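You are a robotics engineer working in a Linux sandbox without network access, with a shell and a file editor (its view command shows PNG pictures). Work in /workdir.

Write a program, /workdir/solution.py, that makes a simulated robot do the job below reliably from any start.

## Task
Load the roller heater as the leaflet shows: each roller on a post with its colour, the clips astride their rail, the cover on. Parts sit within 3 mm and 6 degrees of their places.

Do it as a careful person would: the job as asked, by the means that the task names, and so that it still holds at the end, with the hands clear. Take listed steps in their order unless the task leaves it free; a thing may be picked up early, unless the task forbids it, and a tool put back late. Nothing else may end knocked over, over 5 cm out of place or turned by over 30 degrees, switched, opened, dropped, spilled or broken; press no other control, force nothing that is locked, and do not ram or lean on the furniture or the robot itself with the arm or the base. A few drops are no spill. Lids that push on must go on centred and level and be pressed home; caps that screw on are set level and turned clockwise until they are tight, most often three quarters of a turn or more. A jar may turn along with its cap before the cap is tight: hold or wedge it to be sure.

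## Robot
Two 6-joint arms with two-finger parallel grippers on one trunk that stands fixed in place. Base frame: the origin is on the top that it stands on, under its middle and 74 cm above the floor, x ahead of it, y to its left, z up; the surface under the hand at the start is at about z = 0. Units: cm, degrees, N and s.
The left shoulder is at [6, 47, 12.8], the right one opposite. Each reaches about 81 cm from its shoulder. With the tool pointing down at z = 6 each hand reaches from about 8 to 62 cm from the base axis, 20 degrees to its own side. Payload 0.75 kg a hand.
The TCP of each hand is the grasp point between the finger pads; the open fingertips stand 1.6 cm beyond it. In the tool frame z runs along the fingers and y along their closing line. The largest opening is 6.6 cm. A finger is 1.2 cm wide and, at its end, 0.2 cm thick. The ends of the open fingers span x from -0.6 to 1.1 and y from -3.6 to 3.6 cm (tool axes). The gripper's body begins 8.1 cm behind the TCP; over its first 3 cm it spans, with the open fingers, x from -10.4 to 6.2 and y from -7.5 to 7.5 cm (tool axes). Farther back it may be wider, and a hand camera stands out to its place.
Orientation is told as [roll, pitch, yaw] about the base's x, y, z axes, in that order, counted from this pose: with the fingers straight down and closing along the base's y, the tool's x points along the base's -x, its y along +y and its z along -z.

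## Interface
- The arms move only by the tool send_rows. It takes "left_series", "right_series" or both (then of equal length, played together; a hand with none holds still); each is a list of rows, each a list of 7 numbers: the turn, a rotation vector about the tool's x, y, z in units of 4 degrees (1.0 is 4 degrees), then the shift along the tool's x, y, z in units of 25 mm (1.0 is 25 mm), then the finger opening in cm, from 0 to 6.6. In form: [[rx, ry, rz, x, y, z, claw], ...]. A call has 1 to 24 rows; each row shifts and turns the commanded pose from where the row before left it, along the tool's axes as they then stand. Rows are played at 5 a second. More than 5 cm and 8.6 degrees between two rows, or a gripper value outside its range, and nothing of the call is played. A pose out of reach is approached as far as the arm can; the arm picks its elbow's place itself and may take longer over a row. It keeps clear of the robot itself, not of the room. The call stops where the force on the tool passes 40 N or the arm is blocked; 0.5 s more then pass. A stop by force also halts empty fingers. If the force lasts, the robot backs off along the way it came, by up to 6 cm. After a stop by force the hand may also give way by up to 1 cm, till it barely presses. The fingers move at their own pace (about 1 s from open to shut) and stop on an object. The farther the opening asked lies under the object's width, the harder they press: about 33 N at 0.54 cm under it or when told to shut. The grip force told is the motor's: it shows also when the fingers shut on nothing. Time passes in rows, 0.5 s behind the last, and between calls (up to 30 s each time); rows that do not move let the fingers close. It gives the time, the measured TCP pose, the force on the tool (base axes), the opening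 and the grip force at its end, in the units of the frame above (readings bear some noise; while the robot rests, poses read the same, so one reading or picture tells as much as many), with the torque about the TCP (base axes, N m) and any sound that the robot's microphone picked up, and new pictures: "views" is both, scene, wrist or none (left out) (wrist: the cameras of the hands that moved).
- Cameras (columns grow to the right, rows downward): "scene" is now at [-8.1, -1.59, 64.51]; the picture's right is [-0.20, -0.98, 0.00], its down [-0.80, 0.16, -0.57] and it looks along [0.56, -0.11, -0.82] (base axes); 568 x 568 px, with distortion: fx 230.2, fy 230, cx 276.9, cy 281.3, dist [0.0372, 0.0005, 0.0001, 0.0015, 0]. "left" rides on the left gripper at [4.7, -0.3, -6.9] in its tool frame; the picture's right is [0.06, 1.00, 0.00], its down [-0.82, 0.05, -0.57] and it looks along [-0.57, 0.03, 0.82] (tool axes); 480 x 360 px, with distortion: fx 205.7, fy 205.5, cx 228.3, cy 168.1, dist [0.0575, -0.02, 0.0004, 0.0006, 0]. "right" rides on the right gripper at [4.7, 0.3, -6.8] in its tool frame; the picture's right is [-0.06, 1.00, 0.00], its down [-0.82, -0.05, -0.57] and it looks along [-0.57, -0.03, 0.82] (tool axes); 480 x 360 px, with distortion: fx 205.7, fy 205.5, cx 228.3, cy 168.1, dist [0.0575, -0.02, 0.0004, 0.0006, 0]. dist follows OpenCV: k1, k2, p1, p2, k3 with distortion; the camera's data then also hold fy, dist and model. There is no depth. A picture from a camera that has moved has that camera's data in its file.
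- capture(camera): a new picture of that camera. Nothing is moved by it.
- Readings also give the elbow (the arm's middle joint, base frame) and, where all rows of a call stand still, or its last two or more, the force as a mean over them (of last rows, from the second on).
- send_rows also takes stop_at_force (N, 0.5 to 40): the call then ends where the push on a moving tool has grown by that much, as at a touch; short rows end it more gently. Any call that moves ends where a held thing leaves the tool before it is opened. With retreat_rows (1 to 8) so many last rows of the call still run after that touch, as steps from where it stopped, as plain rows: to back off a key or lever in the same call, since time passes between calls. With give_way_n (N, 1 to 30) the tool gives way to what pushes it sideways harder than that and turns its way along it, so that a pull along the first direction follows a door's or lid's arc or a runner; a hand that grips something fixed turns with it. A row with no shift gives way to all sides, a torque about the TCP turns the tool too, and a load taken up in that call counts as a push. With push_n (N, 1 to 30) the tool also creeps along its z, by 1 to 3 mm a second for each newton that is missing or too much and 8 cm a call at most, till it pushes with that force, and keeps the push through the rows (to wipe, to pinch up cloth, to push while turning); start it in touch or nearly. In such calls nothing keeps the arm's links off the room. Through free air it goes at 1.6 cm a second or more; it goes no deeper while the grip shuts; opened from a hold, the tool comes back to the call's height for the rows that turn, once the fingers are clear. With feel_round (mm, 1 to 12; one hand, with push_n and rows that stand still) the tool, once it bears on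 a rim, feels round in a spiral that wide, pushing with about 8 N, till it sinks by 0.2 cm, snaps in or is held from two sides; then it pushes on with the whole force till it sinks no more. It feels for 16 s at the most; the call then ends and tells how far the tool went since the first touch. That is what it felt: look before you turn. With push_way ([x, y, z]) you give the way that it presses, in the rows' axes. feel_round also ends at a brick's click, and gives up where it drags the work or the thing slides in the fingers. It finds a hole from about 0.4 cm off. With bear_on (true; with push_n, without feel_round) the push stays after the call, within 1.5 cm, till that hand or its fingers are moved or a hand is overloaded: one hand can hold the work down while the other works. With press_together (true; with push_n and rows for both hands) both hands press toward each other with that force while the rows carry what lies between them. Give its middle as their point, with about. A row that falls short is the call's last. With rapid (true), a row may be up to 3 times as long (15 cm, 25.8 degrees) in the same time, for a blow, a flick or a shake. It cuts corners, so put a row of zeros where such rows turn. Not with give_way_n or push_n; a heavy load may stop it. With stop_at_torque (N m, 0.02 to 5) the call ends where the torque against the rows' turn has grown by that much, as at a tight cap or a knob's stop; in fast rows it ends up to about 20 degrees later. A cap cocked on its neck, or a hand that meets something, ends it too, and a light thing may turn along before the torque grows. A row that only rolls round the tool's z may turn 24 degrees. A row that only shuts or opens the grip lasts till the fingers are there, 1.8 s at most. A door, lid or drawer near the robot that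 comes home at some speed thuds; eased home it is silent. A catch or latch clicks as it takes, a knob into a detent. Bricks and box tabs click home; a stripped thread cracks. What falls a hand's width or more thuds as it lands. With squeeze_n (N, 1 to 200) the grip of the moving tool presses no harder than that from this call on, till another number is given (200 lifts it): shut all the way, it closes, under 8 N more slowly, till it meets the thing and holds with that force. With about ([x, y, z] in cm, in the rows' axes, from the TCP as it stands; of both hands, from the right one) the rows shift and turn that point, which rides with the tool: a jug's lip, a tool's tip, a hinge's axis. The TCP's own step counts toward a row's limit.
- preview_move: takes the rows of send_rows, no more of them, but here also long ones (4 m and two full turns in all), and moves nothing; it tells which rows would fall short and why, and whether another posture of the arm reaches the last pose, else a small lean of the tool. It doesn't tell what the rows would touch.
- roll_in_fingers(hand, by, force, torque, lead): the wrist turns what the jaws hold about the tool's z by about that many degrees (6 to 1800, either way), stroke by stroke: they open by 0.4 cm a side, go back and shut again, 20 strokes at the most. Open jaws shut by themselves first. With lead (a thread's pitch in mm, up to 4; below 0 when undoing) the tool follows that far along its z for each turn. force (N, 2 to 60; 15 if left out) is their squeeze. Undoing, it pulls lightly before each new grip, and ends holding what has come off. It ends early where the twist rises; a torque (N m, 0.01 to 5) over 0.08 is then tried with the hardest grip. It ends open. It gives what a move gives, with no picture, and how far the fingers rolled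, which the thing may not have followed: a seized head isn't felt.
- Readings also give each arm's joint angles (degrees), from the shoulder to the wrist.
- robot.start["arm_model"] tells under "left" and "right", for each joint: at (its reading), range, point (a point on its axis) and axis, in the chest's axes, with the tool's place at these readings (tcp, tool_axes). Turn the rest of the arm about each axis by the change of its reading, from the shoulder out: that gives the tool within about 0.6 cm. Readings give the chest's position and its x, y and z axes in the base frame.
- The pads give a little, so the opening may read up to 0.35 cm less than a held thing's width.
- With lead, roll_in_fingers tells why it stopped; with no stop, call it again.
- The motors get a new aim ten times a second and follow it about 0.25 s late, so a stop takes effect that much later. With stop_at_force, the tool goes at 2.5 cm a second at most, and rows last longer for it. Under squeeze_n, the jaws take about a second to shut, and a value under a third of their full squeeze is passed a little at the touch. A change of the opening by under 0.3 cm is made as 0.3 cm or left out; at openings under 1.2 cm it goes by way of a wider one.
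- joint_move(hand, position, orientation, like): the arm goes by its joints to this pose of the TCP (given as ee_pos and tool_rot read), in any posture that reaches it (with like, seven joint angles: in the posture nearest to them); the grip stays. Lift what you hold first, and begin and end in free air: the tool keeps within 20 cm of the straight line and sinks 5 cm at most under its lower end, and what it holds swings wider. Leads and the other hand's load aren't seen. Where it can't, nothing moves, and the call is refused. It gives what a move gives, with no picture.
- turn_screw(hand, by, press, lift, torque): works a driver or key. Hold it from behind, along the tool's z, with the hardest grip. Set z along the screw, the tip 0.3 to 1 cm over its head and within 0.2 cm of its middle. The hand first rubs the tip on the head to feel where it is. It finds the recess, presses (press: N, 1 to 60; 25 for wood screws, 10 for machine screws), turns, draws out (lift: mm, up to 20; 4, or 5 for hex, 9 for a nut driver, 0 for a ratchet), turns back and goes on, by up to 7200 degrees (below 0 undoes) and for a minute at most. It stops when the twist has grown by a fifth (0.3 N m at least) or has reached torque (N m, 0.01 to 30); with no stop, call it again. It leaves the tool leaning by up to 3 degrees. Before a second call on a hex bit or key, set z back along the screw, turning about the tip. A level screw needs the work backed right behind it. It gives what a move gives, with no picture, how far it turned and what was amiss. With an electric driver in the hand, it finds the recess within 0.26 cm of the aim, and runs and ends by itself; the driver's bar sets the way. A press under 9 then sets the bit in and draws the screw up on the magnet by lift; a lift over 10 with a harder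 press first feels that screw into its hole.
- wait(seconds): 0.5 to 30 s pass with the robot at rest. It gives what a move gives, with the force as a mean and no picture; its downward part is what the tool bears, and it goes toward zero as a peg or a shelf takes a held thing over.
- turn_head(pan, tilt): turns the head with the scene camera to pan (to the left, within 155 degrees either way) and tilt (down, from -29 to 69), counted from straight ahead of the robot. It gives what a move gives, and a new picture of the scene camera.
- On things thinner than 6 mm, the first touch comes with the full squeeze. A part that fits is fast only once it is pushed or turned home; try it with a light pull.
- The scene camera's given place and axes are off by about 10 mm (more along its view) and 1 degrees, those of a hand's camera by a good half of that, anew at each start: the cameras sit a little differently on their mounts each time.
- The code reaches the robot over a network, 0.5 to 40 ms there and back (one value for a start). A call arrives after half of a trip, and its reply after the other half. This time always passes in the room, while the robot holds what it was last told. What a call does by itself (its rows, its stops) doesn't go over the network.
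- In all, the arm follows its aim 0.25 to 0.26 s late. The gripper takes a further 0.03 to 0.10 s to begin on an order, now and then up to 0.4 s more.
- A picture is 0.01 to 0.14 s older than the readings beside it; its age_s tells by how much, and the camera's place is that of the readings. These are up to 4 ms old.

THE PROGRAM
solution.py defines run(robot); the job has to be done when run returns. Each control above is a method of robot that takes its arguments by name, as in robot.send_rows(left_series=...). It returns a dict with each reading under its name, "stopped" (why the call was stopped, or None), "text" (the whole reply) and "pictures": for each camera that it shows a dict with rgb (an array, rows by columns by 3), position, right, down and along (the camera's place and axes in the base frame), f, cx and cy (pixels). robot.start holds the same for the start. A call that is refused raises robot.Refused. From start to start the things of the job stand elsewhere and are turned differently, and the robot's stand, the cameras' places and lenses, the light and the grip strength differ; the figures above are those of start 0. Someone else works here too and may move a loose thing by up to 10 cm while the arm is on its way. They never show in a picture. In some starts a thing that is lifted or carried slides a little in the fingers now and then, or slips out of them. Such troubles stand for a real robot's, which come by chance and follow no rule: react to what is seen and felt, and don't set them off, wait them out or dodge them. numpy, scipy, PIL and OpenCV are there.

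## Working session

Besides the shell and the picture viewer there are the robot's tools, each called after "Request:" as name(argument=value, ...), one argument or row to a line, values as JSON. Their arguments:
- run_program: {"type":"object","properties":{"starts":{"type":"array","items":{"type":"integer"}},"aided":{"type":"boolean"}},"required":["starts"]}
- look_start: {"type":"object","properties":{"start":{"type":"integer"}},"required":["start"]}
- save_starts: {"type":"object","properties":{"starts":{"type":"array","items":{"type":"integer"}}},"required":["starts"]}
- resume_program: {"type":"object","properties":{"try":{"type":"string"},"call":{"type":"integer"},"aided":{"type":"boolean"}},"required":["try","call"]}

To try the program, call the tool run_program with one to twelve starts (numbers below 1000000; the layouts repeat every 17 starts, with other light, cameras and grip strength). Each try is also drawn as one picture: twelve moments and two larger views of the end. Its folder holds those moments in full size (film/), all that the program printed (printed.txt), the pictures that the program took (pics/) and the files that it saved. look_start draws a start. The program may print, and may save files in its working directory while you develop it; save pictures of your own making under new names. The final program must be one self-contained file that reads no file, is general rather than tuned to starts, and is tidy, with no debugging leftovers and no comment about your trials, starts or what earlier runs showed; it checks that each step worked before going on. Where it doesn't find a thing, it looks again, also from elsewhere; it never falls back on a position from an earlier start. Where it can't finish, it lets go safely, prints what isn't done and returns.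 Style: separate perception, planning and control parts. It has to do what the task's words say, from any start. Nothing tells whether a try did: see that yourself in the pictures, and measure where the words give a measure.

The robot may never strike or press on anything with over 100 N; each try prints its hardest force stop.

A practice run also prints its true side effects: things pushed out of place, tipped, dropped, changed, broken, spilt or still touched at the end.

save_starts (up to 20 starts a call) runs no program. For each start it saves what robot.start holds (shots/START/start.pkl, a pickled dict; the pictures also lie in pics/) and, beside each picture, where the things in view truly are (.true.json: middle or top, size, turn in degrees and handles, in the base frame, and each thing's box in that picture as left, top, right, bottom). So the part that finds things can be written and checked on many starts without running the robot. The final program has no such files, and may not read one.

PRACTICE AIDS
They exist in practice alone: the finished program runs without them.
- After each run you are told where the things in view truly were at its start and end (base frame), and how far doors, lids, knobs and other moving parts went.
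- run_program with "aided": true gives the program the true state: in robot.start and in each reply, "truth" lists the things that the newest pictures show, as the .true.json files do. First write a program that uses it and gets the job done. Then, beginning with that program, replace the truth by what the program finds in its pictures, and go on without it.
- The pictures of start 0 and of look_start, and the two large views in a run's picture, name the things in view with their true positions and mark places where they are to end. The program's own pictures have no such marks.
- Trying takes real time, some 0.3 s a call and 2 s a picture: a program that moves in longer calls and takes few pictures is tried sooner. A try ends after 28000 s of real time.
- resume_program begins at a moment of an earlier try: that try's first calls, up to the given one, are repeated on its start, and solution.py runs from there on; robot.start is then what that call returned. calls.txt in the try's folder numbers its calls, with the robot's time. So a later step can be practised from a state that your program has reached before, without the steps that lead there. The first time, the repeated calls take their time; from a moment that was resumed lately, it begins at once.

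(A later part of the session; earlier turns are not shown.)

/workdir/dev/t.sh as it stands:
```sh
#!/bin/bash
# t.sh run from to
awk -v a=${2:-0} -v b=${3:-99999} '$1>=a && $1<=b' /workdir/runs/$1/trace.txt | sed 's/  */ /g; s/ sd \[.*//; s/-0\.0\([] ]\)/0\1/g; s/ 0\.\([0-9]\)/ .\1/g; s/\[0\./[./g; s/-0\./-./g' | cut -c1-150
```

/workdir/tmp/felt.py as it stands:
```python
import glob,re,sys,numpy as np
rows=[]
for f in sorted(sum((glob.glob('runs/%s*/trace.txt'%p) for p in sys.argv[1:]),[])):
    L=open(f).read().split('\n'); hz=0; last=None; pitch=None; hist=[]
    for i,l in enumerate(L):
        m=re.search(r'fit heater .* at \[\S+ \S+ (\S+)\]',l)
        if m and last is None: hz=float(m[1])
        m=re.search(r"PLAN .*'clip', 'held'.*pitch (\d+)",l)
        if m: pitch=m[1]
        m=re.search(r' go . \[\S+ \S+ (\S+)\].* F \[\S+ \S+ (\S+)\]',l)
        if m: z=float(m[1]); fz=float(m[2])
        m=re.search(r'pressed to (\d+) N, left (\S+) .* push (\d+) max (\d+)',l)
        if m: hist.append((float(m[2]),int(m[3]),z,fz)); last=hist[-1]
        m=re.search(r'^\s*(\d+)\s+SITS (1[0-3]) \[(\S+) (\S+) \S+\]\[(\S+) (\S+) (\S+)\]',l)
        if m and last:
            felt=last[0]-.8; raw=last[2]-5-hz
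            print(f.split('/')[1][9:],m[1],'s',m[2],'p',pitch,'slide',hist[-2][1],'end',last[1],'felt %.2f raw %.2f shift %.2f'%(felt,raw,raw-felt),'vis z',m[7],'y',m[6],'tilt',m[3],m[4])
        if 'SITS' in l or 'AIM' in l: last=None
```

Request:
run_program(
  starts=[119,120,121,122,123,124,125,126,127],
)

```text
start 119: the program ran to its end; ended at 891 s after 753 calls; force stops 0; side effects: none; picture: runs/042_start119/film.png
truly, at the start (base frame, cm): roller heater middle [23.9, -9.5, 4.8], turned 87.0 degrees; large roller middle [48.6, 26.2, 3.7], turned 151.0 degrees; large roller middle [38.9, 1.2, 3.1], turned -33.0 degrees; large roller middle [32.8, 19.0, 3.7], turned -90.0 degrees; large roller middle [26.3, 26.5, 3.7], turned -90.0 degrees; medium roller middle [47.5, 16.0, 3.7], turned 78.0 degrees; medium roller middle [35.8, 27.0, 3.7], turned -90.0 degrees; medium roller middle [28.5, 11.0, 3.7], turned 177.0 degrees; small roller middle [39.6, 22.2, 3.7], turned -90.0 degrees; small roller middle [26.9, 21.9, 3.7], turned -180.0 degrees; small roller middle [28.1, 17.5, 3.7], turned -15.0 degrees; roller clip middle [29.8, -33.5, 2.5], turned -94.0 degrees; roller clip middle [30.5, -39.8, 2.5], turned 21.0 degrees; roller clip middle [26.8, -45.5, 2.5], turned -90.0 degrees; roller clip middle [26.8, -51.5, 2.5], turned -90.0 degrees; clear roller cover middle [43.4, -42.5, 5.7], turned -90.0 degrees
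truly, at the end (base frame, cm): roller heater middle [23.9, -9.6, 4.8], turned 87.0 degrees; large roller middle [20.7, -4.6, 8.1], turned 98.0 degrees; large roller middle [19.8, -19.6, 8.1], turned -56.0 degrees; large roller middle [20.4, -9.6, 8.1], turned -148.0 degrees; large roller middle [20.1, -14.6, 8.1], turned -103.0 degrees; medium roller middle [27.1, -20.4, 8.1], turned 12.0 degrees; medium roller middle [27.3, -16.6, 8.1], turned -171.0 degrees; medium roller middle [27.5, -12.8, 8.1], turned 163.0 degrees; small roller middle [27.7, -9.3, 8.1], turned -103.0 degrees; small roller middle [27.8, -6.3, 8.1], turned 177.0 degrees; small roller middle [28.0, -3.1, 8.1], turned -61.0 degrees; roller clip middle [26.0, 0.7, 6.9], turned -93.0 degrees; roller clip middle [22.9, 0.8, 6.9], turned -93.0 degrees; roller clip middle [28.9, 0.5, 6.9], turned -93.0 degrees; roller clip middle [19.9, 1.0, 6.9], turned -92.0 degrees; clear roller cover middle [23.9, -9.7, 9.4], turned -93.0 degrees
calls 753 |

start 120: the program ran to its end; ended at 1041 s after 855 calls; force stops 0; side effects: none; picture: runs/042_start120/film.png
truly, at the start (base frame, cm): roller heater middle [21.5, -6.7, 4.8], turned 179.0 degrees; large roller middle [36.7, 34.7, 3.7], turned 126.0 degrees; large roller middle [34.8, 16.0, 3.7], turned -90.0 degrees; large roller middle [24.4, 24.4, 3.7], turned -171.0 degrees; large roller middle [21.3, 31.5, 3.7], turned -90.0 degrees; medium roller middle [41.2, 20.2, 3.7], turned -139.0 degrees; medium roller middle [30.8, 32.0, 3.7], turned -90.0 degrees; medium roller middle [23.7, 17.9, 3.7], turned 125.0 degrees; small roller middle [39.6, 14.7, 3.7], turned -39.0 degrees; small roller middle [37.8, 26.1,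 3.7], turned 30.0 degrees; small roller middle [22.7, 9.3, 3.1], turned 76.0 degrees; roller clip middle [20.2, -31.0, 2.5], turned -142.0 degrees; roller clip middle [25.6, -35.8, 2.5], turned -45.0 degrees; roller clip middle [21.8, -40.5, 2.5], turned -90.0 degrees; roller clip middle [21.8, -46.5, 2.5], turned -90.0 degrees; clear roller cover middle [38.4, -37.5, 5.7], turned -90.0 degrees
truly, at the end (base frame, cm): roller heater middle [21.1, -6.8, 4.8], turned -179.0 degrees; large roller middle [16.4, -10.4, 8.1], turned 87.0 degrees; large roller middle [31.3, -10.2, 8.1], turned -134.0 degrees; large roller middle [21.4, -10.3, 8.1], turned 168.0 degrees; large roller middle [26.3, -10.3, 8.1], turned -100.0 degrees; medium roller middle [27.9, -3.0, 8.1], turned -101.0 degrees; medium roller middle [24.1, -3.1, 8.1], turned -110.0 degrees; medium roller middle [31.7, -3.0, 8.1], turned 86.0 degrees; small roller middle [20.6, -3.1, 8.1], turned 2.0 degrees; small roller middle [17.6, -3.1, 8.1], turned 21.0 degrees; small roller middle [14.4, -3.1, 8.1], turned 130.0 degrees; roller clip middle [10.7, -5.3, 6.9], turned -179.0 degrees; roller clip middle [10.7, -2.3, 7.0], turned 1.0 degrees; roller clip middle [10.8, -8.4, 6.9], turned 1.0 degrees; roller clip middle [10.8, -11.4, 6.9], turned 0.0 degrees; clear roller cover middle [21.1, -6.8, 9.4], turned -179.0 degrees
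calls 855 | 69 SETBACK a large purple roller is not where it was | 716 SETBACK a clip has moved | 776 SETBACK a clip has moved

start 121: the program ran to its end; ended at 1346 s after 1085 calls; force stops 1, the hardest at 40 N; side effects: none; picture: runs/042_start121/film.png
truly, at the start (base frame, cm): roller heater middle [23.7, -7.7, 4.8], turned -155.0 degrees; large roller middle [43.0, 20.6, 3.7], turned 174.0 degrees; large roller middle [33.0, 15.5, 3.7], turned -94.0 degrees; large roller middle [25.3, 23.3, 3.7], turned 107.0 degrees; large roller middle [21.3, 31.5, 3.7], turned -90.0 degrees; medium roller middle [41.7, 26.0, 3.7], turned 83.0 degrees; medium roller middle [30.8, 32.0, 3.7], turned -90.0 degrees; medium roller middle [33.1, 8.5, 3.1], turned 4.0 degrees; small roller middle [42.1, 15.8, 3.7], turned -90.0 degrees; small roller middle [31.6, 25.2, 3.7], turned -169.0 degrees; small roller middle [25.1, 8.9, 3.1], turned 72.0 degrees; roller clip middle [26.7, -31.6, 2.5], turned -125.0 degrees; roller clip middle [25.1, -25.4, 2.5], turned 135.0 degrees; roller clip middle [21.8, -40.5, 2.5], turned -90.0 degrees; roller clip middle [21.8, -46.5, 2.5], turned -90.0 degrees; clear roller cover middle [38.4, -37.5, 5.7], turned -90.0 degrees
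truly, at the end (base frame, cm): roller heater middle [23.4, -8.1, 4.8], turned -154.0 degrees; large roller middle [25.2, -11.2, 8.1], turned 146.0 degrees; large roller middle [20.7, -13.4, 8.1], turned -103.0 degrees; large roller middle [29.6, -9.0, 8.1], turned 71.0 degrees; large roller middle [34.1, -6.8, 8.1], turned -102.0 degrees; medium roller middle [31.2, -0.1, 8.1], turned 37.0 degrees; medium roller middle [24.4, -3.4, 8.1], turned -112.0 degrees; medium roller middle [27.9, -1.7, 8.1], turned -68.0 degrees; small roller middle [18.5, -6.3, 8.1], turned -171.0 degrees; small roller middle [15.8, -7.7, 8.1], turned 116.0 degrees; small roller middle [21.3, -4.9, 8.1], turned 1.0 degrees; roller clip middle [14.7, -14.0, 7.0], turned -155.0 degrees; roller clip middle [13.3, -11.3, 6.9], turned -155.0 degrees; roller clip middle [12.0, -8.6, 7.0], turned 26.0 degrees; roller clip middle [16.0, -16.7, 7.6], turned -154.0 degrees; clear roller cover middle [23.4, -8.2, 9.4], turned 26.0 degrees
calls 1085 | 569 SETBACK a clip has moved | 670 SETBACK a clip has moved | 971 SETBACK the right arm stopped short: stopped (right hand): the force on the tool passe | 1041 SETBACK the right arm stopped short: stopped in row 13 (right hand): the held thing l

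start 122: the program ran to its end; ended at 772 s after 688 calls; force stops 0; side effects: none; picture: runs/042_start122/film.png
truly, at the start (base frame, cm): roller heater middle [28.3, -3.4, 4.8], turned 165.0 degrees; large roller middle [46.7, 39.6, 3.7], turned -176.0 degrees; large roller middle [39.8, 21.0, 3.7], turned -90.0 degrees; large roller middle [34.1, 19.9, 3.7], turned -67.0 degrees; large roller middle [26.3, 36.5, 3.7], turned -90.0 degrees; medium roller middle [26.5, 30.6, 3.7], turned -104.0 degrees; medium roller middle [35.8, 37.0, 3.7], turned -90.0 degrees; medium roller middle [24.0, 24.2, 3.7], turned -59.0 degrees; small roller middle [48.0, 24.2, 3.7], turned 74.0 degrees; small roller middle [41.4, 39.8, 3.7], turned 180.0 degrees; small roller middle [37.4, 11.4, 3.1], turned 135.0 degrees; roller clip middle [24.3, -26.9, 2.5], turned 29.0 degrees; roller clip middle [30.4, -25.5, 2.5], turned -29.0 degrees; roller clip middle [26.1, -37.4, 2.5], turned -106.0 degrees; roller clip middle [23.0, -44.4, 2.5], turned -140.0 degrees; clear roller cover middle [42.3, -33.2, 5.7], turned -93.0 degrees
truly, at the end (base frame, cm): roller heater middle [28.3, -3.5, 4.8], turned 165.0 degrees; large roller middle [27.6, -6.9, 8.1], turned 139.0 degrees; large roller middle [37.3, -9.6, 8.1], turned -178.0 degrees; large roller middle [32.4, -8.3, 8.1], turned -61.0 degrees; large roller middle [22.8, -5.7, 8.1], turned -85.0 degrees; medium roller middle [35.9, -1.7, 8.1], turned -68.0 degrees; medium roller middle [39.6, -2.7, 8.1], turned -136.0 degrees; medium roller middle [32.3, -0.7, 8.1], turned -53.0 degrees; small roller middle [22.8, 1.9, 8.1], turned 28.0 degrees; small roller middle [25.9, 1.0, 8.1], turned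 135.0 degrees; small roller middle [28.8, 0.2, 8.1], turned 171.0 degrees; roller clip middle [18.7, 0.8, 7.0], turned -17.0 degrees; roller clip middle [17.9, -2.1, 6.9], turned -16.0 degrees; roller clip middle [19.5, 3.6, 6.9], turned -15.0 degrees; roller clip middle [17.1, -5.1, 6.9], turned 164.0 degrees; clear roller cover middle [28.4, -3.4, 9.4], turned 165.0 degrees
calls 688 |

start 123: the program ran to its end; ended at 807 s after 692 calls; force stops 0; side effects: none; picture: runs/042_start123/film.png
truly, at the start (base frame, cm): roller heater middle [26.2, -2.2, 4.8], turned -8.0 degrees; large roller middle [46.3, 37.0, 3.7], turned -90.0 degrees; large roller middle [38.7, 23.3, 3.7], turned -136.0 degrees; large roller middle [32.6, 26.3, 3.7], turned 5.0 degrees; large roller middle [26.3, 36.5, 3.7], turned -90.0 degrees; medium roller middle [46.9, 31.8, 3.7], turned 138.0 degrees; medium roller middle [35.8, 37.0, 3.7], turned -90.0 degrees; medium roller middle [26.3, 21.0, 3.7], turned -90.0 degrees; small roller middle [49.6, 20.1, 3.7], turned -39.0 degrees; small roller middle [40.9, 35.7, 3.7], turned 107.0 degrees; small roller middle [27.4, 28.9, 3.7], turned 151.0 degrees; roller clip middle [37.8, -16.8, 1.9], turned 109.0 degrees; roller clip middle [30.0, -25.6, 2.5], turned -95.0 degrees; roller clip middle [25.8, -38.2, 2.5], turned -92.0 degrees; roller clip middle [25.7, -44.2, 2.5], turned -92.0 degrees; clear roller cover middle [42.5, -35.7, 5.7], turned -92.0 degrees
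truly, at the end (base frame, cm): roller heater middle [26.2, -2.2, 4.8], turned -8.0 degrees; large roller middle [31.4, 0.5, 8.1], turned -88.0 degrees; large roller middle [16.5, 2.7, 8.1], turned 166.0 degrees; large roller middle [21.4, 1.9, 8.1], turned 18.0 degrees; large roller middle [26.4, 1.3, 8.1], turned -139.0 degrees; medium roller middle [18.9, -5.1, 8.1], turned 151.0 degrees; medium roller middle [22.6, -5.6, 8.1], turned -129.0 degrees; medium roller middle [15.1, -4.6, 8.1], turned -127.0 degrees; small roller middle [26.2, -6.1, 8.1], turned -69.0 degrees; small roller middle [32.3, -6.9, 8.1], turned 98.0 degrees; small roller middle [29.2, -6.5, 8.1], turned 156.0 degrees; roller clip middle [35.9, -8.0, 7.0], turned -8.0 degrees; roller clip middle [36.7, -2.1, 6.9], turned -7.0 degrees; roller clip middle [37.1, 0.9, 6.9], turned -7.0 degrees; roller clip middle [36.3, -5.0, 6.9], turned -8.0 degrees; clear roller cover middle [26.1, -2.2, 9.4], turned 172.0 degrees
calls 692 | 550 SETBACK a clip has moved

start 124: the program ran to its end; ended at 1218 s after 1012 calls; force stops 0; side effects: none; picture: runs/042_start124/film.png
truly, at the start (base frame, cm): roller heater middle [30.5, -0.4, 4.8], turned 142.0 degrees; large roller middle [46.6, 29.3, 3.7], turned -163.0 degrees; large roller middle [40.6, 18.5, 3.7], turned -40.0 degrees; large roller middle [35.6, 28.5, 3.7], turned 129.0 degrees; large roller middle [26.3, 36.5, 3.7], turned -90.0 degrees; medium roller middle [40.2, 39.9, 3.7], turned -172.0 degrees; medium roller middle [35.8, 37.0, 3.7], turned -90.0 degrees; medium roller middle [34.9, 18.7, 3.7], turned -162.0 degrees; small roller middle [49.2, 40.4, 3.7], turned -45.0 degrees; small roller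 middle [45.1, 34.8, 3.7], turned 17.0 degrees; small roller middle [28.5, 28.3, 3.7], turned 5.0 degrees; roller clip middle [23.6, -21.7, 2.5], turned 146.0 degrees; roller clip middle [32.0, -28.0, 2.5], turned 133.0 degrees; roller clip middle [26.4, -34.5, 2.5], turned -91.0 degrees; roller clip middle [26.3, -40.5, 2.5], turned -91.0 degrees; clear roller cover middle [43.0, -31.9, 5.7], turned -91.0 degrees
truly, at the end (base frame, cm): roller heater middle [29.4, -1.8, 4.8], turned 149.0 degrees; large roller middle [23.4, -2.4, 8.1], turned -162.0 degrees; large roller middle [27.7, -5.0, 8.1], turned -91.0 degrees; large roller middle [32.0, -7.5, 8.1], turned 97.0 degrees; large roller middle [36.3, -10.0, 8.1], turned -112.0 degrees; medium roller middle [37.1, -2.1, 8.1], turned 165.0 degrees; medium roller middle [33.9, -0.2, 8.1], turned 178.0 degrees; medium roller middle [40.4, -4.1, 8.1], turned 175.0 degrees; small roller middle [25.6, 4.8, 8.1], turned -106.0 degrees; small roller middle [30.9, 1.6, 8.1], turned 35.0 degrees; small roller middle [28.3, 3.2, 8.1], turned -27.0 degrees; roller clip middle [22.8, 7.5, 6.9], turned 149.0 degrees; roller clip middle [18.3, 0.0, 7.1], turned 149.0 degrees; roller clip middle [19.8, 2.4, 7.0], turned -31.0 degrees; roller clip middle [21.2, 4.8, 6.9], turned -31.0 degrees; clear roller cover middle [29.3, -1.9, 9.4], turned 149.0 degrees
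calls 1012 | 169 SETBACK the left arm stopped short: stopped in row 10 (left hand): the held thing left | 196 SETBACK the left arm stopped short: stopped in row 8 (left hand): the held thing left

start 125: the program ran to its end; ended at 1585 s after 1201 calls; force stops 2, the hardest at 40 N; side effects: none; picture: runs/042_start125/film.png
truly, at the start (base frame, cm): roller heater middle [26.2, -0.1, 4.8], turned 174.0 degrees; large roller middle [47.2, 28.8, 3.7], turned -174.0 degrees; large roller middle [33.1, 24.1, 3.7], turned -1.0 degrees; large roller middle [26.0, 26.6, 3.7], turned -134.0 degrees; large roller middle [26.3, 36.5, 3.7], turned -90.0 degrees; medium roller middle [40.8, 34.2, 3.7], turned -76.0 degrees; medium roller middle [35.8, 37.0, 3.7], turned -90.0 degrees; medium roller middle [31.6, 12.3, 3.1], turned 83.0 degrees; small roller middle [47.0, 18.3, 3.7], turned -179.0 degrees; small roller middle [42.7, 26.6, 3.7], turned 2.0 degrees; small roller middle [33.0, 18.6, 3.7], turned 67.0 degrees; roller clip middle [28.4, -14.6, 1.9], turned 43.0 degrees; roller clip middle [31.9, -22.4, 2.5], turned 177.0 degrees; roller clip middle [25.7, -32.1, 2.5], turned 75.0 degrees; roller clip middle [24.1, -39.0, 2.5], turned -5.0 degrees; clear roller cover middle [42.4, -33.8, 5.7], turned -94.0 degrees
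truly, at the end (base frame, cm): roller heater middle [23.9, -1.9, 4.8], turned 176.0 degrees; large roller middle [18.8, -5.0, 8.1], turned 145.0 degrees; large roller middle [28.8, -5.8, 8.1], turned 26.0 degrees; large roller middle [23.9, -5.4, 8.1], turned 176.0 degrees; large roller middle [33.7, -6.1, 8.1], turned -154.0 degrees; medium roller middle [27.2, 1.7, 8.1], turned -93.0 degrees; medium roller middle [34.7, 1.2, 8.1], turned -154.0 degrees; medium roller middle [30.9, 1.4, 8.1], turned 146.0 degrees; small roller middle [17.5, 2.3, 8.1], turned 176.0 degrees; small roller middle [20.5, 2.1, 8.1], turned -4.0 degrees; small roller middle [23.7, 1.9, 8.1], turned 116.0 degrees; roller clip middle [13.4, -2.6, 6.9], turned -4.0 degrees; roller clip middle [13.2, -5.8, 7.0], turned 176.0 degrees; roller clip middle [13.8, 3.4, 6.9], turned 176.0 degrees; roller clip middle [13.6, 0.3, 6.9], turned -5.0 degrees; clear roller cover middle [23.8, -1.8, 9.4], turned 176.0 degrees
calls 1201 | 695 SETBACK a clip has moved | 800 SETBACK the right arm stopped short: stopped (right hand): the force on the tool passe | 827 SETBACK the heater has moved | 1071 SETBACK the right arm stopped short: stopped (right hand): the force on the tool pass | 1096 SETBACK the heater is not where it was

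start 126: the program ran to its end; ended at 705 s after 645 calls; force stops 0; side effects: none; picture: runs/042_start126/film.png
truly, at the start (base frame, cm): roller heater middle [27.7, 0.2, 4.8], turned -84.0 degrees; large roller middle [48.0, 21.5, 3.7], turned -150.0 degrees; large roller middle [35.0, 27.0, 3.7], turned 175.0 degrees; large roller middle [28.7, 29.4, 3.7], turned -159.0 degrees; large roller middle [26.3, 36.5, 3.7], turned -90.0 degrees; medium roller middle [47.4, 29.0, 3.7], turned -157.0 degrees; medium roller middle [35.8, 37.0, 3.7], turned -90.0 degrees; medium roller middle [26.3, 21.0, 3.7], turned -90.0 degrees; small roller middle [41.5, 35.3, 3.7], turned -111.0 degrees; small roller middle [47.2, 37.6, 3.7], turned -49.0 degrees; small roller middle [35.1, 20.5, 3.7], turned 86.0 degrees; roller clip middle [23.7, -21.7, 2.5], turned 87.0 degrees; roller clip middle [29.9, -29.6, 2.5], turned 167.0 degrees; roller clip middle [26.8, -35.5, 2.5], turned -90.0 degrees; roller clip middle [26.8, -41.5, 2.5], turned -90.0 degrees; clear roller cover middle [43.4, -32.5, 5.7], turned -90.0 degrees
truly, at the end (base frame, cm): roller heater middle [27.7, 0.2, 4.8], turned -84.0 degrees; large roller middle [31.7, -4.2, 8.1], turned 144.0 degrees; large roller middle [30.7, 5.7, 8.1], turned 161.0 degrees; large roller middle [30.2, 10.7, 8.1], turned -150.0 degrees; large roller middle [31.1, 0.8, 8.1], turned -84.0 degrees; medium roller middle [23.2, 6.5, 8.1], turned 180.0 degrees; medium roller middle [23.6, 2.8, 8.1], turned -65.0 degrees; medium roller middle [22.9, 10.3, 8.1], turned -36.0 degrees; small roller middle [24.3, -3.8, 8.1], turned 142.0 degrees; small roller middle [24.7, -6.9, 8.1], turned -114.0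 degrees; small roller middle [24.0, -0.7, 8.1], turned 23.0 degrees; roller clip middle [30.3, -10.0, 6.9], turned 96.0 degrees; roller clip middle [24.2, -10.6, 6.9], turned 96.0 degrees; roller clip middle [33.3, -9.7, 6.9], turned -84.0 degrees; roller clip middle [27.4, -10.3, 7.0], turned -85.0 degrees; clear roller cover middle [27.8, 0.3, 9.4], turned -84.0 degrees
calls 645 | 513 SETBACK a clip has moved | 624 SETBACK the cover has shifted in the hand

start 127: the program ran to its end; ended at 842 s after 732 calls; force stops 0; side effects: none; picture: runs/042_start127/film.png
truly, at the start (base frame, cm): roller heater middle [29.6, -3.5, 4.8], turned 9.0 degrees; large roller middle [41.5, 35.1, 3.7], turned -83.0 degrees; large roller middle [40.5, 23.8, 3.7], turned -154.0 degrees; large roller middle [31.6, 27.3, 3.7], turned -36.0 degrees; large roller middle [26.3, 36.5, 3.7], turned -90.0 degrees; medium roller middle [49.0, 21.4, 3.7], turned 6.0 degrees; medium roller middle [35.8, 37.0, 3.7], turned -90.0 degrees; medium roller middle [28.2, 18.5, 3.7], turned -112.0 degrees; small roller middle [52.7, 36.5, 3.1], turned -46.0 degrees; small roller middle [26.1, 30.2, 3.7], turned 38.0 degrees; small roller middle [28.0, 9.2, 3.1], turned 87.0 degrees; roller clip middle [31.3, -24.4, 2.5], turned -114.0 degrees; roller clip middle [24.5, -28.3, 2.5], turned -12.0 degrees; roller clip middle [26.8, -35.3, 2.5], turned 5.0 degrees; roller clip middle [26.0, -43.3, 2.5], turned -91.0 degrees; clear roller cover middle [42.7, -34.5, 5.7], turned -91.0 degrees
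truly, at the end (base frame, cm): roller heater middle [29.6, -3.3, 4.8], turned 10.0 degrees; large roller middle [19.0, -1.5, 8.1], turned 158.0 degrees; large roller middle [24.0, -0.7, 8.1], turned 145.0 degrees; large roller middle [33.8, 1.0, 8.1], turned -86.0 degrees; large roller middle [28.8, 0.1, 8.1], turned -171.0 degrees; medium roller middle [19.8, -8.8, 8.1], turned -23.0 degrees; medium roller middle [27.3, -7.5, 8.1], turned -141.0 degrees; medium roller middle [23.6, -8.1, 8.1], turned -105.0 degrees; small roller middle [30.8, -6.9, 8.1], turned -126.0 degrees; small roller middle [33.8, -6.4, 8.1], turned 70.0 degrees; small roller middle [36.9, -5.9, 8.1], turned 72.0 degrees; roller clip middle [40.6, -5.9, 6.9], turned 9.0 degrees; roller clip middle [39.1, 2.9, 7.3], turned 9.0 degrees; roller clip middle [39.6, 0.0, 6.9], turned 10.0 degrees; roller clip middle [40.1, -2.9, 6.9], turned 10.0 degrees; clear roller cover middle [29.6, -3.2, 9.4], turned -170.0 degrees
calls 732 | 529 SETBACK a clip has moved | 592 SETBACK a clip is not where it was
```

```bash
cd /workdir && python tmp/felt.py 042 | sed 's/ 0\./ ./g; s/-0\./-./g'; grep -h "not done" runs/042*/trace.txt
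```

```text
119 560 s 10 p 0 slide 10 end 18 felt -.04 raw -.24 shift -.20 vis z .08 y -.04 tilt 1.2 -1.3
119 610 s 11 p 8 slide 10 end 18 felt -.02 raw -.09 shift -.07 vis z .33 y -.06 tilt .3 -1.6
119 662 s 12 p 0 slide 9 end 18 felt -.09 raw -.01 shift .08 vis z .10 y .02 tilt -.2 -1.0
119 721 s 13 p 8 slide 9 end 17 felt -.01 raw -.17 shift -.16 vis z .29 y -.14 tilt -.1 -.6
120 494 s 10 p 8 slide 27 end 27 felt .58 raw .53 shift -.05 vis z .63 y -.11 tilt -1.9 -.7
120 548 s 10 p 8 slide 10 end 18 felt -.03 raw -.09 shift -.06 vis z .18 y .06 tilt -.9 -.5
120 598 s 11 p 16 slide 27 end 27 felt .57 raw .59 shift .02 vis z .89 y -.24 tilt -2.3 .3
120 654 s 11 p 16 slide 28 end 28 felt .47 raw .51 shift .04 vis z .82 y -.17 tilt -2.7 -1.0
120 713 s 11 p 16 slide 18 end 27 felt -.14 raw -.13 shift .01 vis z .12 y .02 tilt -2.1 -.9
120 767 s 12 p 0 slide 13 end 21 felt -.02 raw -.05 shift -.03 vis z -.03 y .05 tilt -1.8 -1.5
120 822 s 13 p 8 slide 6 end 17 felt -.08 raw -.02 shift .06 vis z .26 y -.06 tilt -.9 1.2
121 472 s 10 p 0 slide 13 end 20 felt .20 raw .15 shift -.05 vis z .57 y -.00 tilt 2.1 -2.2
121 519 s 10 p 0 slide 25 end 25 felt .61 raw .41 shift -.20 vis z .84 y -.13 tilt -.9 1.8
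121 567 s 10 p 0 slide 12 end 24 felt .11 raw .00 shift -.11 vis z .36 y -.02 tilt -.5 1.0
121 615 s 11 p 8 slide 9 end 17 felt .03 raw .07 shift .04 vis z .47 y -.08 tilt -1.0 .3
121 661 s 12 p 0 slide 7 end 17 felt .01 raw .05 shift .04 vis z .37 y -.00 tilt -1.4 .9
121 715 s 13 p 8 slide 10 end 17 felt .08 raw .07 shift -.01 vis z .50 y -.09 tilt -1.1 .6
121 759 s 13 p 8 slide 13 end 21 felt .18 raw .11 shift -.07 vis z .50 y -.08 tilt -4.4 .9
121 805 s 13 p 8 slide 28 end 28 felt .88 raw .92 shift .04 vis z 1.29 y .03 tilt -3.3 -.0
121 848 s 13 p 8 slide 28 end 28 felt .91 raw .89 shift -.02 vis z 1.28 y .07 tilt -4.6 .2
121 890 s 13 p 8 slide 28 end 28 felt .93 raw .88 shift -.05 vis z 1.27 y .00 tilt -4.9 -.2
121 936 s 13 p 8 slide 27 end 27 felt .56 raw .56 shift .00 vis z .90 y -.20 tilt -4.1 .7
121 976 s 13 p 8 slide 27 end 10 felt -.87 raw 1.24 shift 2.11 vis z 1.26 y .14 tilt -3.4 -.0
121 1028 s 13 p 8 slide 27 end 27 felt .70 raw .36 shift -.34 vis z .74 y -.10 tilt -.9 -2.3
122 504 s 10 p 0 slide 12 end 20 felt -.03 raw -.10 shift -.07 vis z -.02 y .02 tilt .2 -1.2
122 556 s 11 p 8 slide 15 end 22 felt .00 raw .03 shift .03 vis z .33 y .00 tilt -.5 .9
122 603 s 12 p 8 slide 9 end 17 felt .01 raw -.00 shift -.01 vis z .37 y -.09 tilt -1.1 1.6
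122 657 s 13 p 16 slide 12 end 21 felt -.06 raw -.01 shift .05 vis z .25 y -.06 tilt -.3 -.1
123 487 s 13 p 8 slide 13 end 21 felt .02 raw -.06 shift -.08 vis z .26 y -.01 tilt 1.0 .4
123 541 s 12 p 8 slide 6 end 16 felt .05 raw .04 shift -.01 vis z .17 y -.04 tilt -.3 .3
123 612 s 11 p 0 slide 15 end 22 felt .03 raw .10 shift .07 vis z .18 y .01 tilt -2.0 .4
123 662 s 10 p 8 slide 9 end 18 felt .00 raw .07 shift .07 vis z .41 y -.12 tilt -1.8 .2
124 537 s 10 p 16 slide 26 end 26 felt .49 raw .37 shift -.12 vis z .55 y -.07 tilt -2.9 2.2
124 580 s 10 p 16 slide 6 end 13 felt -.06 raw -.06 shift .00 vis z .02 y .06 tilt -1.4 .4
124 638 s 11 p 8 slide 17 end 24 felt -.08 raw -.05 shift .03 vis z .27 y -.13 tilt -1.2 -1.0
124 691 s 12 p 0 slide 10 end 19 felt -.05 raw -.07 shift -.02 vis z .31 y -.10 tilt -1.1 -1.9
124 742 s 13 p 24 slide 27 end 27 felt .42 raw .47 shift .05 vis z .81 y -.19 tilt -2.5 .2
124 796 s 13 p 24 slide 10 end 21 felt -.01 raw .05 shift .06 vis z .40 y -.08 tilt -4.9 -.4
124 862 s 13 p 24 slide 9 end 19 felt .02 raw .06 shift .04 vis z .48 y -.05 tilt -5.2 -.3
124 922 s 13 p 24 slide 14 end 21 felt .06 raw .09 shift .03 vis z .57 y -.09 tilt -5.8 .9
124 980 s 13 p 24 slide 11 end 19 felt .02 raw .11 shift .09 vis z .32 y .07 tilt -1.4 -.0
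125 459 s 10 p 0 slide 8 end 15 felt .06 raw .06 shift -.00 vis z .32 y .00 tilt 1.6 -.3
125 510 s 11 p 8 slide 6 end 14 felt .03 raw .14 shift .11 vis z .66 y -.09 tilt -.8 -.8
125 569 s 11 p 8 slide 14 end 23 felt .00 raw .04 shift .04 vis z .62 y -.11 tilt 1.4 -1.2
125 620 s 11 p 8 slide 6 end 15 felt .04 raw .07 shift .03 vis z .51 y -.12 tilt .2 -.2
125 665 s 12 p 0 slide 7 end 16 felt .04 raw .10 shift .06 vis z .53 y -.00 tilt -.6 -.4
125 751 s 13 p 0 slide 17 end 25 felt .09 raw .06 shift -.03 vis z .61 y -.10 tilt -1.2 -.5
125 805 s 13 p 0 slide 25 end 14 felt -.78 raw 1.32 shift 2.10 vis z 1.14 y -.02 tilt -.6 -.1
125 863 s 13 p 4 slide 29 end 29 felt .62 raw .53 shift -.09 vis z 1.11 y -.21 tilt -4.7 1.2
125 912 s 13 p 4 slide 29 end 29 felt .90 raw .86 shift -.04 vis z 1.40 y -.03 tilt -4.9 -.5
125 961 s 13 p 4 slide 29 end 29 felt 1.01 raw 1.00 shift -.01 vis z 1.45 y .03 tilt -5.7 .1
125 1015 s 13 p 4 slide 27 end 27 felt .27 raw .24 shift -.03 vis z .84 y -.03 tilt -4.5 .4
125 1076 s 13 p 4 slide 27 end 9 felt -.82 raw 1.28 shift 2.10 vis z 1.45 y .06 tilt -3.7 -.2
125 1168 s 13 p 0 slide 15 end 23 felt .06 raw -.02 shift -.08 vis z .32 y .07 tilt -1.9 -1.1
126 457 s 13 p 0 slide 7 end 15 felt .03 raw -.03 shift -.06 vis z .01 y .03 tilt -1.4 1.0
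126 504 s 12 p 0 slide 17 end 25 felt .05 raw .00 shift -.05 vis z -.06 y .02 tilt -.3 1.4
126 561 s 11 p 0 slide 7 end 16 felt .12 raw .02 shift -.10 vis z .08 y .09 tilt -.2 1.4
126 609 s 10 p 8 slide 18 end 26 felt .03 raw -.10 shift -.13 vis z .16 y -.14 tilt -.8 1.3
127 474 s 13 p 24 slide 10 end 19 felt -.04 raw -.11 shift -.07 vis z .44 y -.10 tilt -1.4 .5
127 527 s 12 p 16 slide 8 end 17 felt .04 raw .04 shift .00 vis z .28 y -.09 tilt .6 -.1
127 583 s 11 p 8 slide 10 end 20 felt -.05 raw .07 shift .12 vis z .16 y -.07 tilt -1.2 .5
127 645 s 10 p 16 slide 26 end 26 felt .52 raw .46 shift -.06 vis z .81 y -.21 tilt -1.8 -.4
127 700 s 10 p 16 slide 15 end 22 felt -.01 raw -.07 shift -.06 vis z .34 y -.05 tilt -.8 -.1
1085 PRINT not done: a clip is 0.7 cm high and tilted by 2 degrees
```

```bash
cd /workdir && dev/t.sh 042_start121 680 810 | grep -v "fit heater" | sed 's/ b-\?[0-9.]* / /; s/ w 1\.[0-9]*//' | cut -c1-125
```

```text
 680 go r [22.25 -46.26 6.32] miss [.3 -.2 .0] [-.03 .06 .01] F [-0 -1 7] w 3.48
 681 find clip 104/141 s0.93 at [22.16 -46.25 .51] yaw 90.0 tilt .1 d [-.1 .1 -2.8][-.05 .06 .34]
 682 go r [22.07 -46.14 5.47] miss [-.2 -.1 -.3] [.09 -.10 .00] F [-0 2 7] w 3.48
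 683 go r [22.12 -46.18 4.84] miss [-.1 .0 .1] [.04 -.07 -.07] F [-1 2 8] w 3.48
 684 go r [22.15 -46.25 4.21] miss [-.1 -.1 .1] [.01 .00 .10] F [1 2 8] w 3.48
 685 fingers .0 -> 1.78
 686 go r [22.38 -46.30 13.63] miss [.1 .9 -.3] [-.22 .05 -.13] F [2 2 -8]
 686 PLAN ('right', 'clip', 'held', 'grasp', 0, 'pitch 8', 'slot', 13, '[10.4 4.5 5.0]', 'tilt 0', 'cost 1.0')
 686 SEAT
 687 go r [16.30 -15.94 13.47] miss [-.3 0 .3] [-.21 -.19 .03] F [-4 -10 -5]
 688 held clip 49/56 s0.93 at [16.22 -15.91 13.68] yaw 26.9 tilt 2.4 d [1.8 1.2 1.2][-.05 -.06 .18]
 688 AIM foot in seat [.21 .09 8.61] sidestep [.00 .00 .00]
 689 go r [16.11 -15.88 11.36] miss [-.6 -.1 .1] [-.05 -.21 -.33] L[-.16 -.35 -.20] F [4 10 2]
 690 go r [16.05 -16.07 10.07] miss [-.3 .4 -.1] [.02 -.01 -.09] L[.27 .26 .29] F [1 1 6]
 691 go r [16.11 -16.04 9.32] miss [-.1 -.1 -.2] [-.04 -.04 .05] L[-.16 .06 -.42] F [-5 -10 -4]
 692 go r [16.12 -15.97 8.65] miss [0 .0 -.2] [-.05 -.12 -.03] L[-.01 -.26 -.18] F [-4 -11 -3]
 693 held clip 48/55 s0.88 at [16.14 -15.90 8.59] yaw 24.9 tilt 3.3 d [-.1 -.2 -1.0][.03 .04 -.05]
 693 AIM foot in seat [.13 .12 3.59] sidestep [.00 .00 .00]
 694 go r [16.08 -16.04 8.60] miss [.0 0 0] [-.00 -.02 -.01] L[-.00 -.07 -.02] F [-1 -2 -1]
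 695 go r [16.13 -16.10 8.30] miss [.1 .2 -.1] [-.06 .03 -.05] L[.02 -.06 .05] F [1 -0 4]
 696 go r [16.12 -16.06 7.99] miss [-.2 .3 -.1] [-.04 -.01 -.04] L[.06 .14 .06] F [1 2 6]
 697 go r [16.01 -16.07 7.56] miss [-.1 -.1 -.1] [.06 .01 .07] L[-.02 .16 -.25] F [-3 -6 -1]
 698 go r [16.09 -16.11 7.23] miss [.1 .0 .2] [-.01 .04 -.02] L[-.01 .01 .23] F [-3 -9 -2]
 699 go r [16.11 -16.04 7.01] miss [.1 .1 .3] [-.04 -.02 -.07] L[.03 -.18 .38] F [-5 -12 1]
 700 go r [16.12 -16.04 7.00] miss [-.2 .1 .3] [-.05 -.02 -.24] L[.01 -.18 .36] F [-0 -1 13]
 701 go r [16.12 -16.04 7.00] miss [-.3 .1 -.1] [-.05 -.03 -.24] P3.8 L[-.05 -.12 -.16] F [-2 -2 13]
 702 go r [16.09 -16.08 6.89] miss [-.2 -.1 0] [-.02 .01 -.15] P7.6 L[-.13 -.01 -.23] F [2 3 17]
 703 go r [16.06 -16.10 6.61] miss [-.1 -.1 -.1] [.02 .03 .04] P10.0 L[-.09 .14 -.23] F [2 0 15]
 704 go r [16.07 -16.13 6.28] miss [.1 -.1 -.1] [.00 .06 .08] P9.3 L[-.05 .06 -.16] F [0 -6 11]
 704 pressed to 26 N, left -.02 miss [.00 .06] push 8 max 10
 705 go r [16.10 -16.11 6.04] miss [.1 0 -.1] [-.03 .04 -.01] P8.1 L[-.06 -.04 -.16] F [-1 -8 11]
 706 go r [16.12 -16.10 5.88] miss [-.1 .0 -.1] [-.05 .03 -.09] P8.3 L[-.09 -.02 -.21] F [-0 -3 15]
 707 go r [16.08 -16.07 5.70] miss [.1 .3 -.1] [-.00 .01 -.07] P9.7 L[.26 -.05 .33] F [1 -4 14]
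 708 go r [16.06 -16.06 5.43] miss [.1 0 .3] [.01 -.00 .02] P10.9 L[.02 -.04 .36] F [1 0 16]
 709 go r [16.05 -16.11 5.14] miss [.1 -.1 .0] [.02 .05 .04] P10.6 L[-.07 .06 -.12] F [0 -1 14]
 709 pressed to 26 N, left .04 miss [.02 .05] push 10 max 11
 710 go r [16.06 -16.10 5.06] miss [-.2 .0 -.1] [.02 .03 -.17] P9.9 L[-.02 .04 -.13] F [-2 -8 17]
 711 go r [16.07 -16.09 5.06] miss [-.3 .1 -.1] [.01 .02 -.25] P12.8 L[-.03 .02 -.15] F [-2 -6 23]
 711 pressed to 17 N, left .88 miss [.01 .02] push 17 max 17
 712 go r [15.90 -15.64 9.16] miss [.1 .1 -.1] [.01 -.01 .00] F [0 -4 -2]
 713 fingers 2.29 -> 2.29
 714 go r [15.91 -15.81 14.46] miss [-.1 -.2 .0] [.05 .02 .04] F [1 -1 -8] w 2.29
 714 CHECK_SEATED
 715 fit clip 87/90 s0.93 at [16.10 -16.14 5.50] yaw 25.1 tilt 1.2 d [-1.1 .6 -.6][-.04 -.09 .50]
 715 SITS 13 [-1.1 .6 -.6][-.04 -.09 .50]
 716 go r [16.01 -16.14 12.56] miss [0 .3 -.1] [.07 .02 -.27] F [0 2 6] w 2.29
 717 go r [16.13 -16.03 10.75] miss [.2 -.2 -.1] [-.05 -.09 .06] F [0 2 6] w 2.29
 718 go r [16.10 -16.16 9.89] miss [0 -.1 -.1] [-.02 .04 .11] F [-1 3 5] w 2.29
 719 go r [16.13 -16.05 9.17] miss [-.1 -.1 .0] [-.06 -.08 .02] F [-0 2 6] w 2.29
 720 go r [16.13 -16.14 8.89] miss [0 -.1 .1] [-.05 .01 -.01] F [0 2 6] w 2.29
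 721 fingers .0 -> 1.63
 722 go r [16.19 -16.29 5.80] miss [.0 .2 0] [-.03 .12 .16] F [-2 -11 -6]
 723 go r [16.16 -16.23 6.25] miss [.1 -.2 -.1] [.00 .07 .16] P0.0 F [-3 -11 -8]
 724 go r [16.17 -16.17 6.68] miss [.0 .1 .1] [-.01 .01 .17] P0.0 F [-3 -12 -6]
 725 go r [16.16 -16.20 7.13] miss [.4 -.2 0] [-.00 .03 .15] P0.0 F [-4 -13 -7]
 726 go r [16.07 -16.00 7.69] miss [-.9 .1 0] [.09 -.16 .04] P0.0 F [-4 -10 -5]
 727 go r [16.22 -16.08 8.27] miss [0 -.1 -.1] [-.06 -.08 .02] P0.0 F [-3 -11 -3]
 728 go r [16.15 -15.85 12.53] miss [.1 .2 -.1] [-.04 -.03 -.01] F [1 0 -1]
 729 go r [16.19 -16.08 13.37] miss [-.1 .0 -.2] [.03 .00 .14] F [-1 0 -8]
 729 PLAN ('right', 'clip', 'held', 'grasp', 0, 'pitch 8', 'slot', 13, '[10.4 4.5 5.0]', 'tilt 0', 'cost 1.0')
 729 SEAT
 730 go r [16.18 -15.90 13.66] miss [-.4 .1 .1] [-.11 -.17 -.16] F [-1 -1 -8]
 731 held clip 47/57 s0.92 at [16.19 -15.96 13.80] yaw 27.0 tilt .4 d [-.7 .5 1.4][-.03 -.08 .10]
 731 AIM foot in seat [.16 .22 8.74] sidestep [.00 -.08 .00]
 732 go r [16.23 -16.08 11.41] miss [-.4 .2 -.2] [-.08 -.15 -.32] L[-.03 -.40 -.18] F [3 11 3]
 733 go r [16.17 -16.08 10.09] miss [-.5 .1 .1] [-.03 -.15 -.08] L[.01 .06 -.02] F [0 2 6]
 734 go r [16.20 -16.23 9.29] miss [-.1 .1 0] [-.05 .01 .11] L[-.10 .24 -.19] F [-1 -0 2]
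 735 go r [16.21 -16.23 8.59] miss [.1 .0 0] [-.07 -.00 -.00] L[-.07 -.15 -.07] F [-4 -10 -4]
 736 held clip 48/54 s0.87 at [16.25 -16.17 8.53] yaw 25.6 tilt 2.5 d [-2.0 -.4 -.8][.02 -.01 -.03]
 736 AIM foot in seat [.04 -.00 3.49] sidestep [.00 -.08 .00]
 737 go r [16.23 -16.18 8.28] miss [-.1 .1 -.1] [-.01 -.01 -.10] L[.03 -.02 -.03] F [-1 -1 5]
 738 go r [16.23 -16.15 7.97] miss [-.1 .1 .3] [-.01 -.04 -.04] L[.08 -.04 .39] F [0 -0 5]
 739 go r [16.17 -16.10 7.52] miss [-.1 -.1 -.2] [.05 -.08 .09] L[.02 .02 -.32] F [-0 1 4]
 740 go r [16.18 -16.11 7.48] miss [-.2 -.1 0] [.04 -.07 .04] L[.01 .09 -.13] F [-2 -2 1]
 741 go r [16.21 -16.22 7.39] miss [0 -.2 .0] [.01 .03 .09] L[-.12 .14 -.18] F [-3 -6 -2]
 742 go r [16.28 -16.19 7.08] miss [.1 .2 0] [-.06 .00 -.04] L[.10 -.12 .25] F [-4 -10 -3]
 743 go r [16.23 -16.15 6.99] miss [.0 .2 0] [-.01 -.04 -.16] L[.15 -.23 .25] F [-2 -6 8]
 744 go r [16.21 -16.16 6.93] miss [-.3 .2 0] [.01 -.02 -.19] P2.5 L[.08 .02 .07] F [1 4 15]
 745 go r [16.19 -16.16 6.92] miss [-.4 0 .0] [.03 -.02 -.24] P5.4 L[-.05 -.00 -.09] F [-0 1 16]
 746 go r [16.18 -16.18 6.89] miss [-.3 .1 -.1] [.04 -.01 -.22] P9.1 L[.06 .05 -.00] F [0 3 16]
 747 go r [16.19 -16.22 6.62] miss [.0 0 -.1] [.03 .04 .02] P12.5 L[.00 .08 -.11] F [-0 2 14]
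 748 go r [16.20 -16.27 6.29] miss [.3 .0 -.1] [.01 .09 .08] P12.2 L[.05 .05 .07] F [-2 -3 12]
 748 pressed to 26 N, left -.04 miss [.01 .09] push 11 max 13
 749 go r [16.24 -16.28 6.05] miss [.2 .1 -.1] [-.02 .09 -.01] P11.0 L[.04 -.02 .06] F [-2 -6 12]
 750 go r [16.25 -16.25 5.78] miss [.2 .1 0] [-.04 .07 .02] P11.1 L[.03 -.01 .10] F [-0 -5 14]
 751 go r [16.23 -16.23 5.54] miss [0 0 .0] [-.01 .05 -.01] P10.8 L[-.07 .06 -.07] F [-2 -5 15]
 752 go r [16.24 -16.19 5.49] miss [-.3 .1 -.1] [-.02 .01 -.20] P11.0 L[-.06 .03 -.18] F [-2 -5 17]
 753 go r [16.19 -16.19 5.16] miss [.1 0 -.1] [.03 .01 .08] P14.2 L[.07 -.01 -.06] F [-2 -5 13]
 753 pressed to 26 N, left .07 miss [.03 .01] push 13 max 14
 754 go r [16.20 -16.19 5.15] miss [-.2 .1 -.2] [.02 .01 -.24] P12.9 L[.05 -.01 -.08] F [-4 -12 18]
 755 go r [16.20 -16.19 5.15] miss [-.2 .1 -.1] [.02 .01 -.25] P16.9 L[.05 -.00 .03] F [-2 -8 24]
 755 pressed to 20 N, left .98 miss [.02 .01] push 21 max 21
 756 go r [16.11 -15.85 9.33] miss [.1 .1 -.1] [.01 -.01 .01] F [2 -2 -3]
 757 fingers 2.33 -> 2.33
 758 go r [16.15 -15.81 14.48] miss [-.1 .1 -.2] [-.02 -.12 .02] F [-1 -2 -9] w 2.33
 758 CHECK_SEATED
 759 fit clip 74/86 s0.93 at [16.24 -16.37 5.51] yaw 25.2 tilt 4.5 d [-4.4 .9 -1.1][-.02 -.08 .50]
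 759 SITS 13 [-4.4 .9 -1.1][-.02 -.08 .50]
 760 go r [16.34 -16.09 12.54] miss [-.1 .2 .0] [-.10 -.10 -.17] F [0 2 7] w 2.33
 761 go r [16.34 -16.13 10.88] miss [-.1 .2 .2] [-.11 -.06 -.02] F [0 2 6] w 2.33
 762 go r [16.28 -16.23 10.12] miss [-.1 .2 .2] [-.04 .04 -.01] F [1 2 6] w 2.33
 763 go r [16.15 -16.29 9.41] miss [.1 -.2 -.1] [.09 .10 .01] F [1 2 6] w 2.33
 764 go r [16.18 -16.23 8.91] miss [.1 -.2 -.2] [.05 .04 .06] F [0 2 6] w 2.33
 765 fingers .0 -> 1.63
 766 go r [16.24 -16.42 5.87] miss [.3 -.2 .3] [-.06 .19 .10] F [-4 -12 -6]
 767 go r [16.12 -16.33 6.15] miss [.3 0 .2] [.07 .10 .32] P0.0 F [-3 -10 -11]
 768 go r [16.20 -16.33 6.42] miss [.1 .0 -.3] [-.01 .10 .33] P0.0 F [-5 -12 -8]
 769 go r [16.13 -16.22 6.65] miss [-.2 -.2 .1] [.06 -.01 .37] P0.0 F [-4 -11 -8]
 770 go r [16.18 -16.24 6.91] miss [.3 .1 -.2] [.00 .00 .34] P0.0 F [-4 -13 -7]
 771 go r [16.31 -16.09 7.47] miss [-.6 .0 .3] [-.12 -.15 .04] P0.0 F [-4 -9 -5]
 772 go r [16.36 -16.24 8.04] miss [-.2 .3 -.2] [-.18 .00 .03] P0.0 F [-4 -10 -4]
 773 go r [16.26 -16.03 12.27] miss [.2 .1 -.2] [.00 -.01 .02] F [-1 -0 -4]
 774 go r [16.47 -16.38 13.55] miss [.2 -.3 .3] [-.11 .14 -.04] F [1 -1 -10]
 774 PLAN ('right', 'clip', 'held', 'grasp', 0, 'pitch 8', 'slot', 13, '[10.4 4.5 5.0]', 'tilt 0', 'cost 1.0')
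 774 SEAT
 775 go r [16.49 -16.16 13.79] miss [-.5 .3 -.1] [-.23 -.10 -.29] F [5 10 4]
 776 held clip 50/58 s0.94 at [16.48 -16.21 13.91] yaw 27.1 tilt 1.0 d [-1.3 .3 .7][-.02 -.04 .13]
 776 AIM foot in seat [.24 .13 8.87] sidestep [.00 -.20 .00]
 777 go r [16.38 -16.27 11.35] miss [-.1 .3 .3] [-.06 -.16 -.23] L[.24 -.49 .68] F [4 10 3]
 778 go r [16.40 -16.40 9.93] miss [-.3 .1 -.3] [-.08 -.03 .04] L[-.17 .19 -.54] F [-0 1 6]
 779 go r [16.34 -16.48 9.14] miss [.1 .1 .2] [-.02 .05 .09] L[.05 .20 .32] F [-2 -10 -4]
 780 go r [16.29 -16.21 8.56] miss [-.5 -.2 -.4] [.03 -.22 -.12] L[-.13 -.24 -.76] F [-5 -10 -3]
 781 held clip 38/40 s0.93 at [16.36 -16.16 8.60] yaw 26.2 tilt 3.6 d [-1.2 -1.2 -1.5][.04 -.03 .04]
 781 AIM foot in seat [.10 .23 3.58] sidestep [.00 -.20 .00]
 782 go r [16.40 -16.37 8.58] miss [.0 .1 .2] [-.02 -.04 .02] L[.11 -.01 .38] F [-0 -1 -1]
 783 go r [16.41 -16.50 8.18] miss [.2 -.1 .2] [-.04 .09 .04] L[-.09 -.01 .12] F [-3 -2 2]
 784 go r [16.42 -16.43 8.13] miss [.1 .1 .1] [-.04 .02 .05] L[.06 .04 .23] F [1 1 5]
 785 go r [16.43 -16.45 7.78] miss [.1 .2 .0] [-.06 .04 .00] L[.03 .00 .14] F [-3 -5 -0]
 786 go r [16.41 -16.34 7.55] miss [-.4 .2 .1] [-.03 -.08 -.12] L[.06 .10 .14] F [-0 -1 4]
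 787 go r [16.42 -16.36 7.51] miss [-.1 .1 .1] [-.05 -.05 .04] L[.02 .07 .08] F [-4 -9 -3]
 788 go r [16.39 -16.34 7.24] miss [-.1 .0 .1] [-.02 -.08 -.08] L[.00 -.11 .05] F [-4 -10 -3]
 789 go r [16.37 -16.31 7.09] miss [-.2 -.1 .0] [.01 -.10 -.12] L[-.04 -.21 -.09] F [-2 -3 6]
 790 go r [16.36 -16.31 7.09] miss [-.3 0 0] [.02 -.10 -.25] L[-.02 -.20 -.08] F [-0 -1 14]
 791 go r [16.33 -16.34 7.05] miss [-.3 0 0] [.05 -.07 -.21] P3.9 L[.01 -.08 -.06] F [2 5 17]
 792 go r [16.34 -16.36 6.92] miss [-.4 .1 .0] [.04 -.06 -.12] P7.1 L[.04 .16 -.02] F [1 7 16]
 793 go r [16.34 -16.43 6.70] miss [-.1 0 .0] [.03 .02 -.03] P9.0 L[-.00 .07 .01] F [-4 -4 6]
 794 go r [16.37 -16.44 6.49] miss [.1 -.2 .1] [.01 .03 -.04] P9.4 L[-.09 -.11 -.04] F [-4 -6 8]
 795 go r [16.38 -16.43 6.39] miss [-.1 0 .1] [-.01 .01 -.07] P10.1 L[-.05 .03 .01] F [1 3 18]
 795 pressed to 26 N, left .07 miss [-.01 .01] push 11 max 11
 796 go r [16.39 -16.47 6.11] miss [.2 .1 -.2] [-.01 .06 .03] P11.1 L[.08 -.02 .03] F [-1 -2 14]
 797 go r [16.40 -16.47 5.98] miss [-.1 .2 -.2] [-.02 .06 -.12] P10.6 L[-.00 .06 -.12] F [-0 -2 18]
 798 go r [16.41 -16.48 5.98] miss [-.2 .2 -.1] [-.03 .06 -.25] P12.5 L[-.02 .06 -.03] F [-4 -12 17]
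 799 go r [16.41 -16.47 5.97] miss [-.2 .1 -.1] [-.04 .06 -.24] P16.5 L[-.07 -.01 -.13] F [-3 -10 22]
 800 go r [16.43 -16.46 5.97] miss [-.1 .3 -.1] [-.06 .05 -.25] P20.3 L[.01 -.04 .04] F [0 -7 27]
 801 go r [16.44 -16.46 5.95] miss [-.1 .3 -.1] [-.07 .05 -.23] P24.3 L[-.01 -.02 .02] F [1 -4 28]
 801 pressed to 26 N, left .76 miss [-.07 .05] push 28 max 28
 801 pressed to 26 N, left 1.68 miss [-.07 .05] push 28 max 28
 802 go r [16.32 -16.26 10.02] miss [.0 0 .0] [.02 .01 .01] F [1 -1 -0]
 803 fingers 2.33 -> 2.33
 804 go r [16.43 -16.31 14.48] miss [-.4 .1 -.1] [-.08 .03 .02] F [-1 -0 -8] w 2.33
 804 CHECK_SEATED
 805 fit clip 69/76 s0.94 at [16.41 -16.61 6.31] yaw 26.8 tilt 3.3 d [-3.3 0 -.4][-.01 .03 1.29]
 805 SITS 13 [-3.3 0 -.4][-.01 .03 1.29]
 806 go r [16.44 -16.47 12.68] miss [.3 -.2 .2] [-.04 .01 .05] F [2 1 6] w 2.33
 807 go r [16.40 -16.52 11.31] miss [.0 -.1 -.1] [.00 .05 -.00] F [2 3 5] w 2.33
 808 go r [16.33 -16.52 10.56] miss [.0 -.1 -.1] [.07 .05 .05] F [2 1 7] w 2.33
 809 go r [16.35 -16.46 9.89] miss [.0 0 0] [.05 -.00 -.04] F [1 2 5] w 2.33
 810 go r [16.33 -16.49 9.62] miss [.2 -.1 -.2] [.07 .03 .05] F [0 1 5] w 2.33
```

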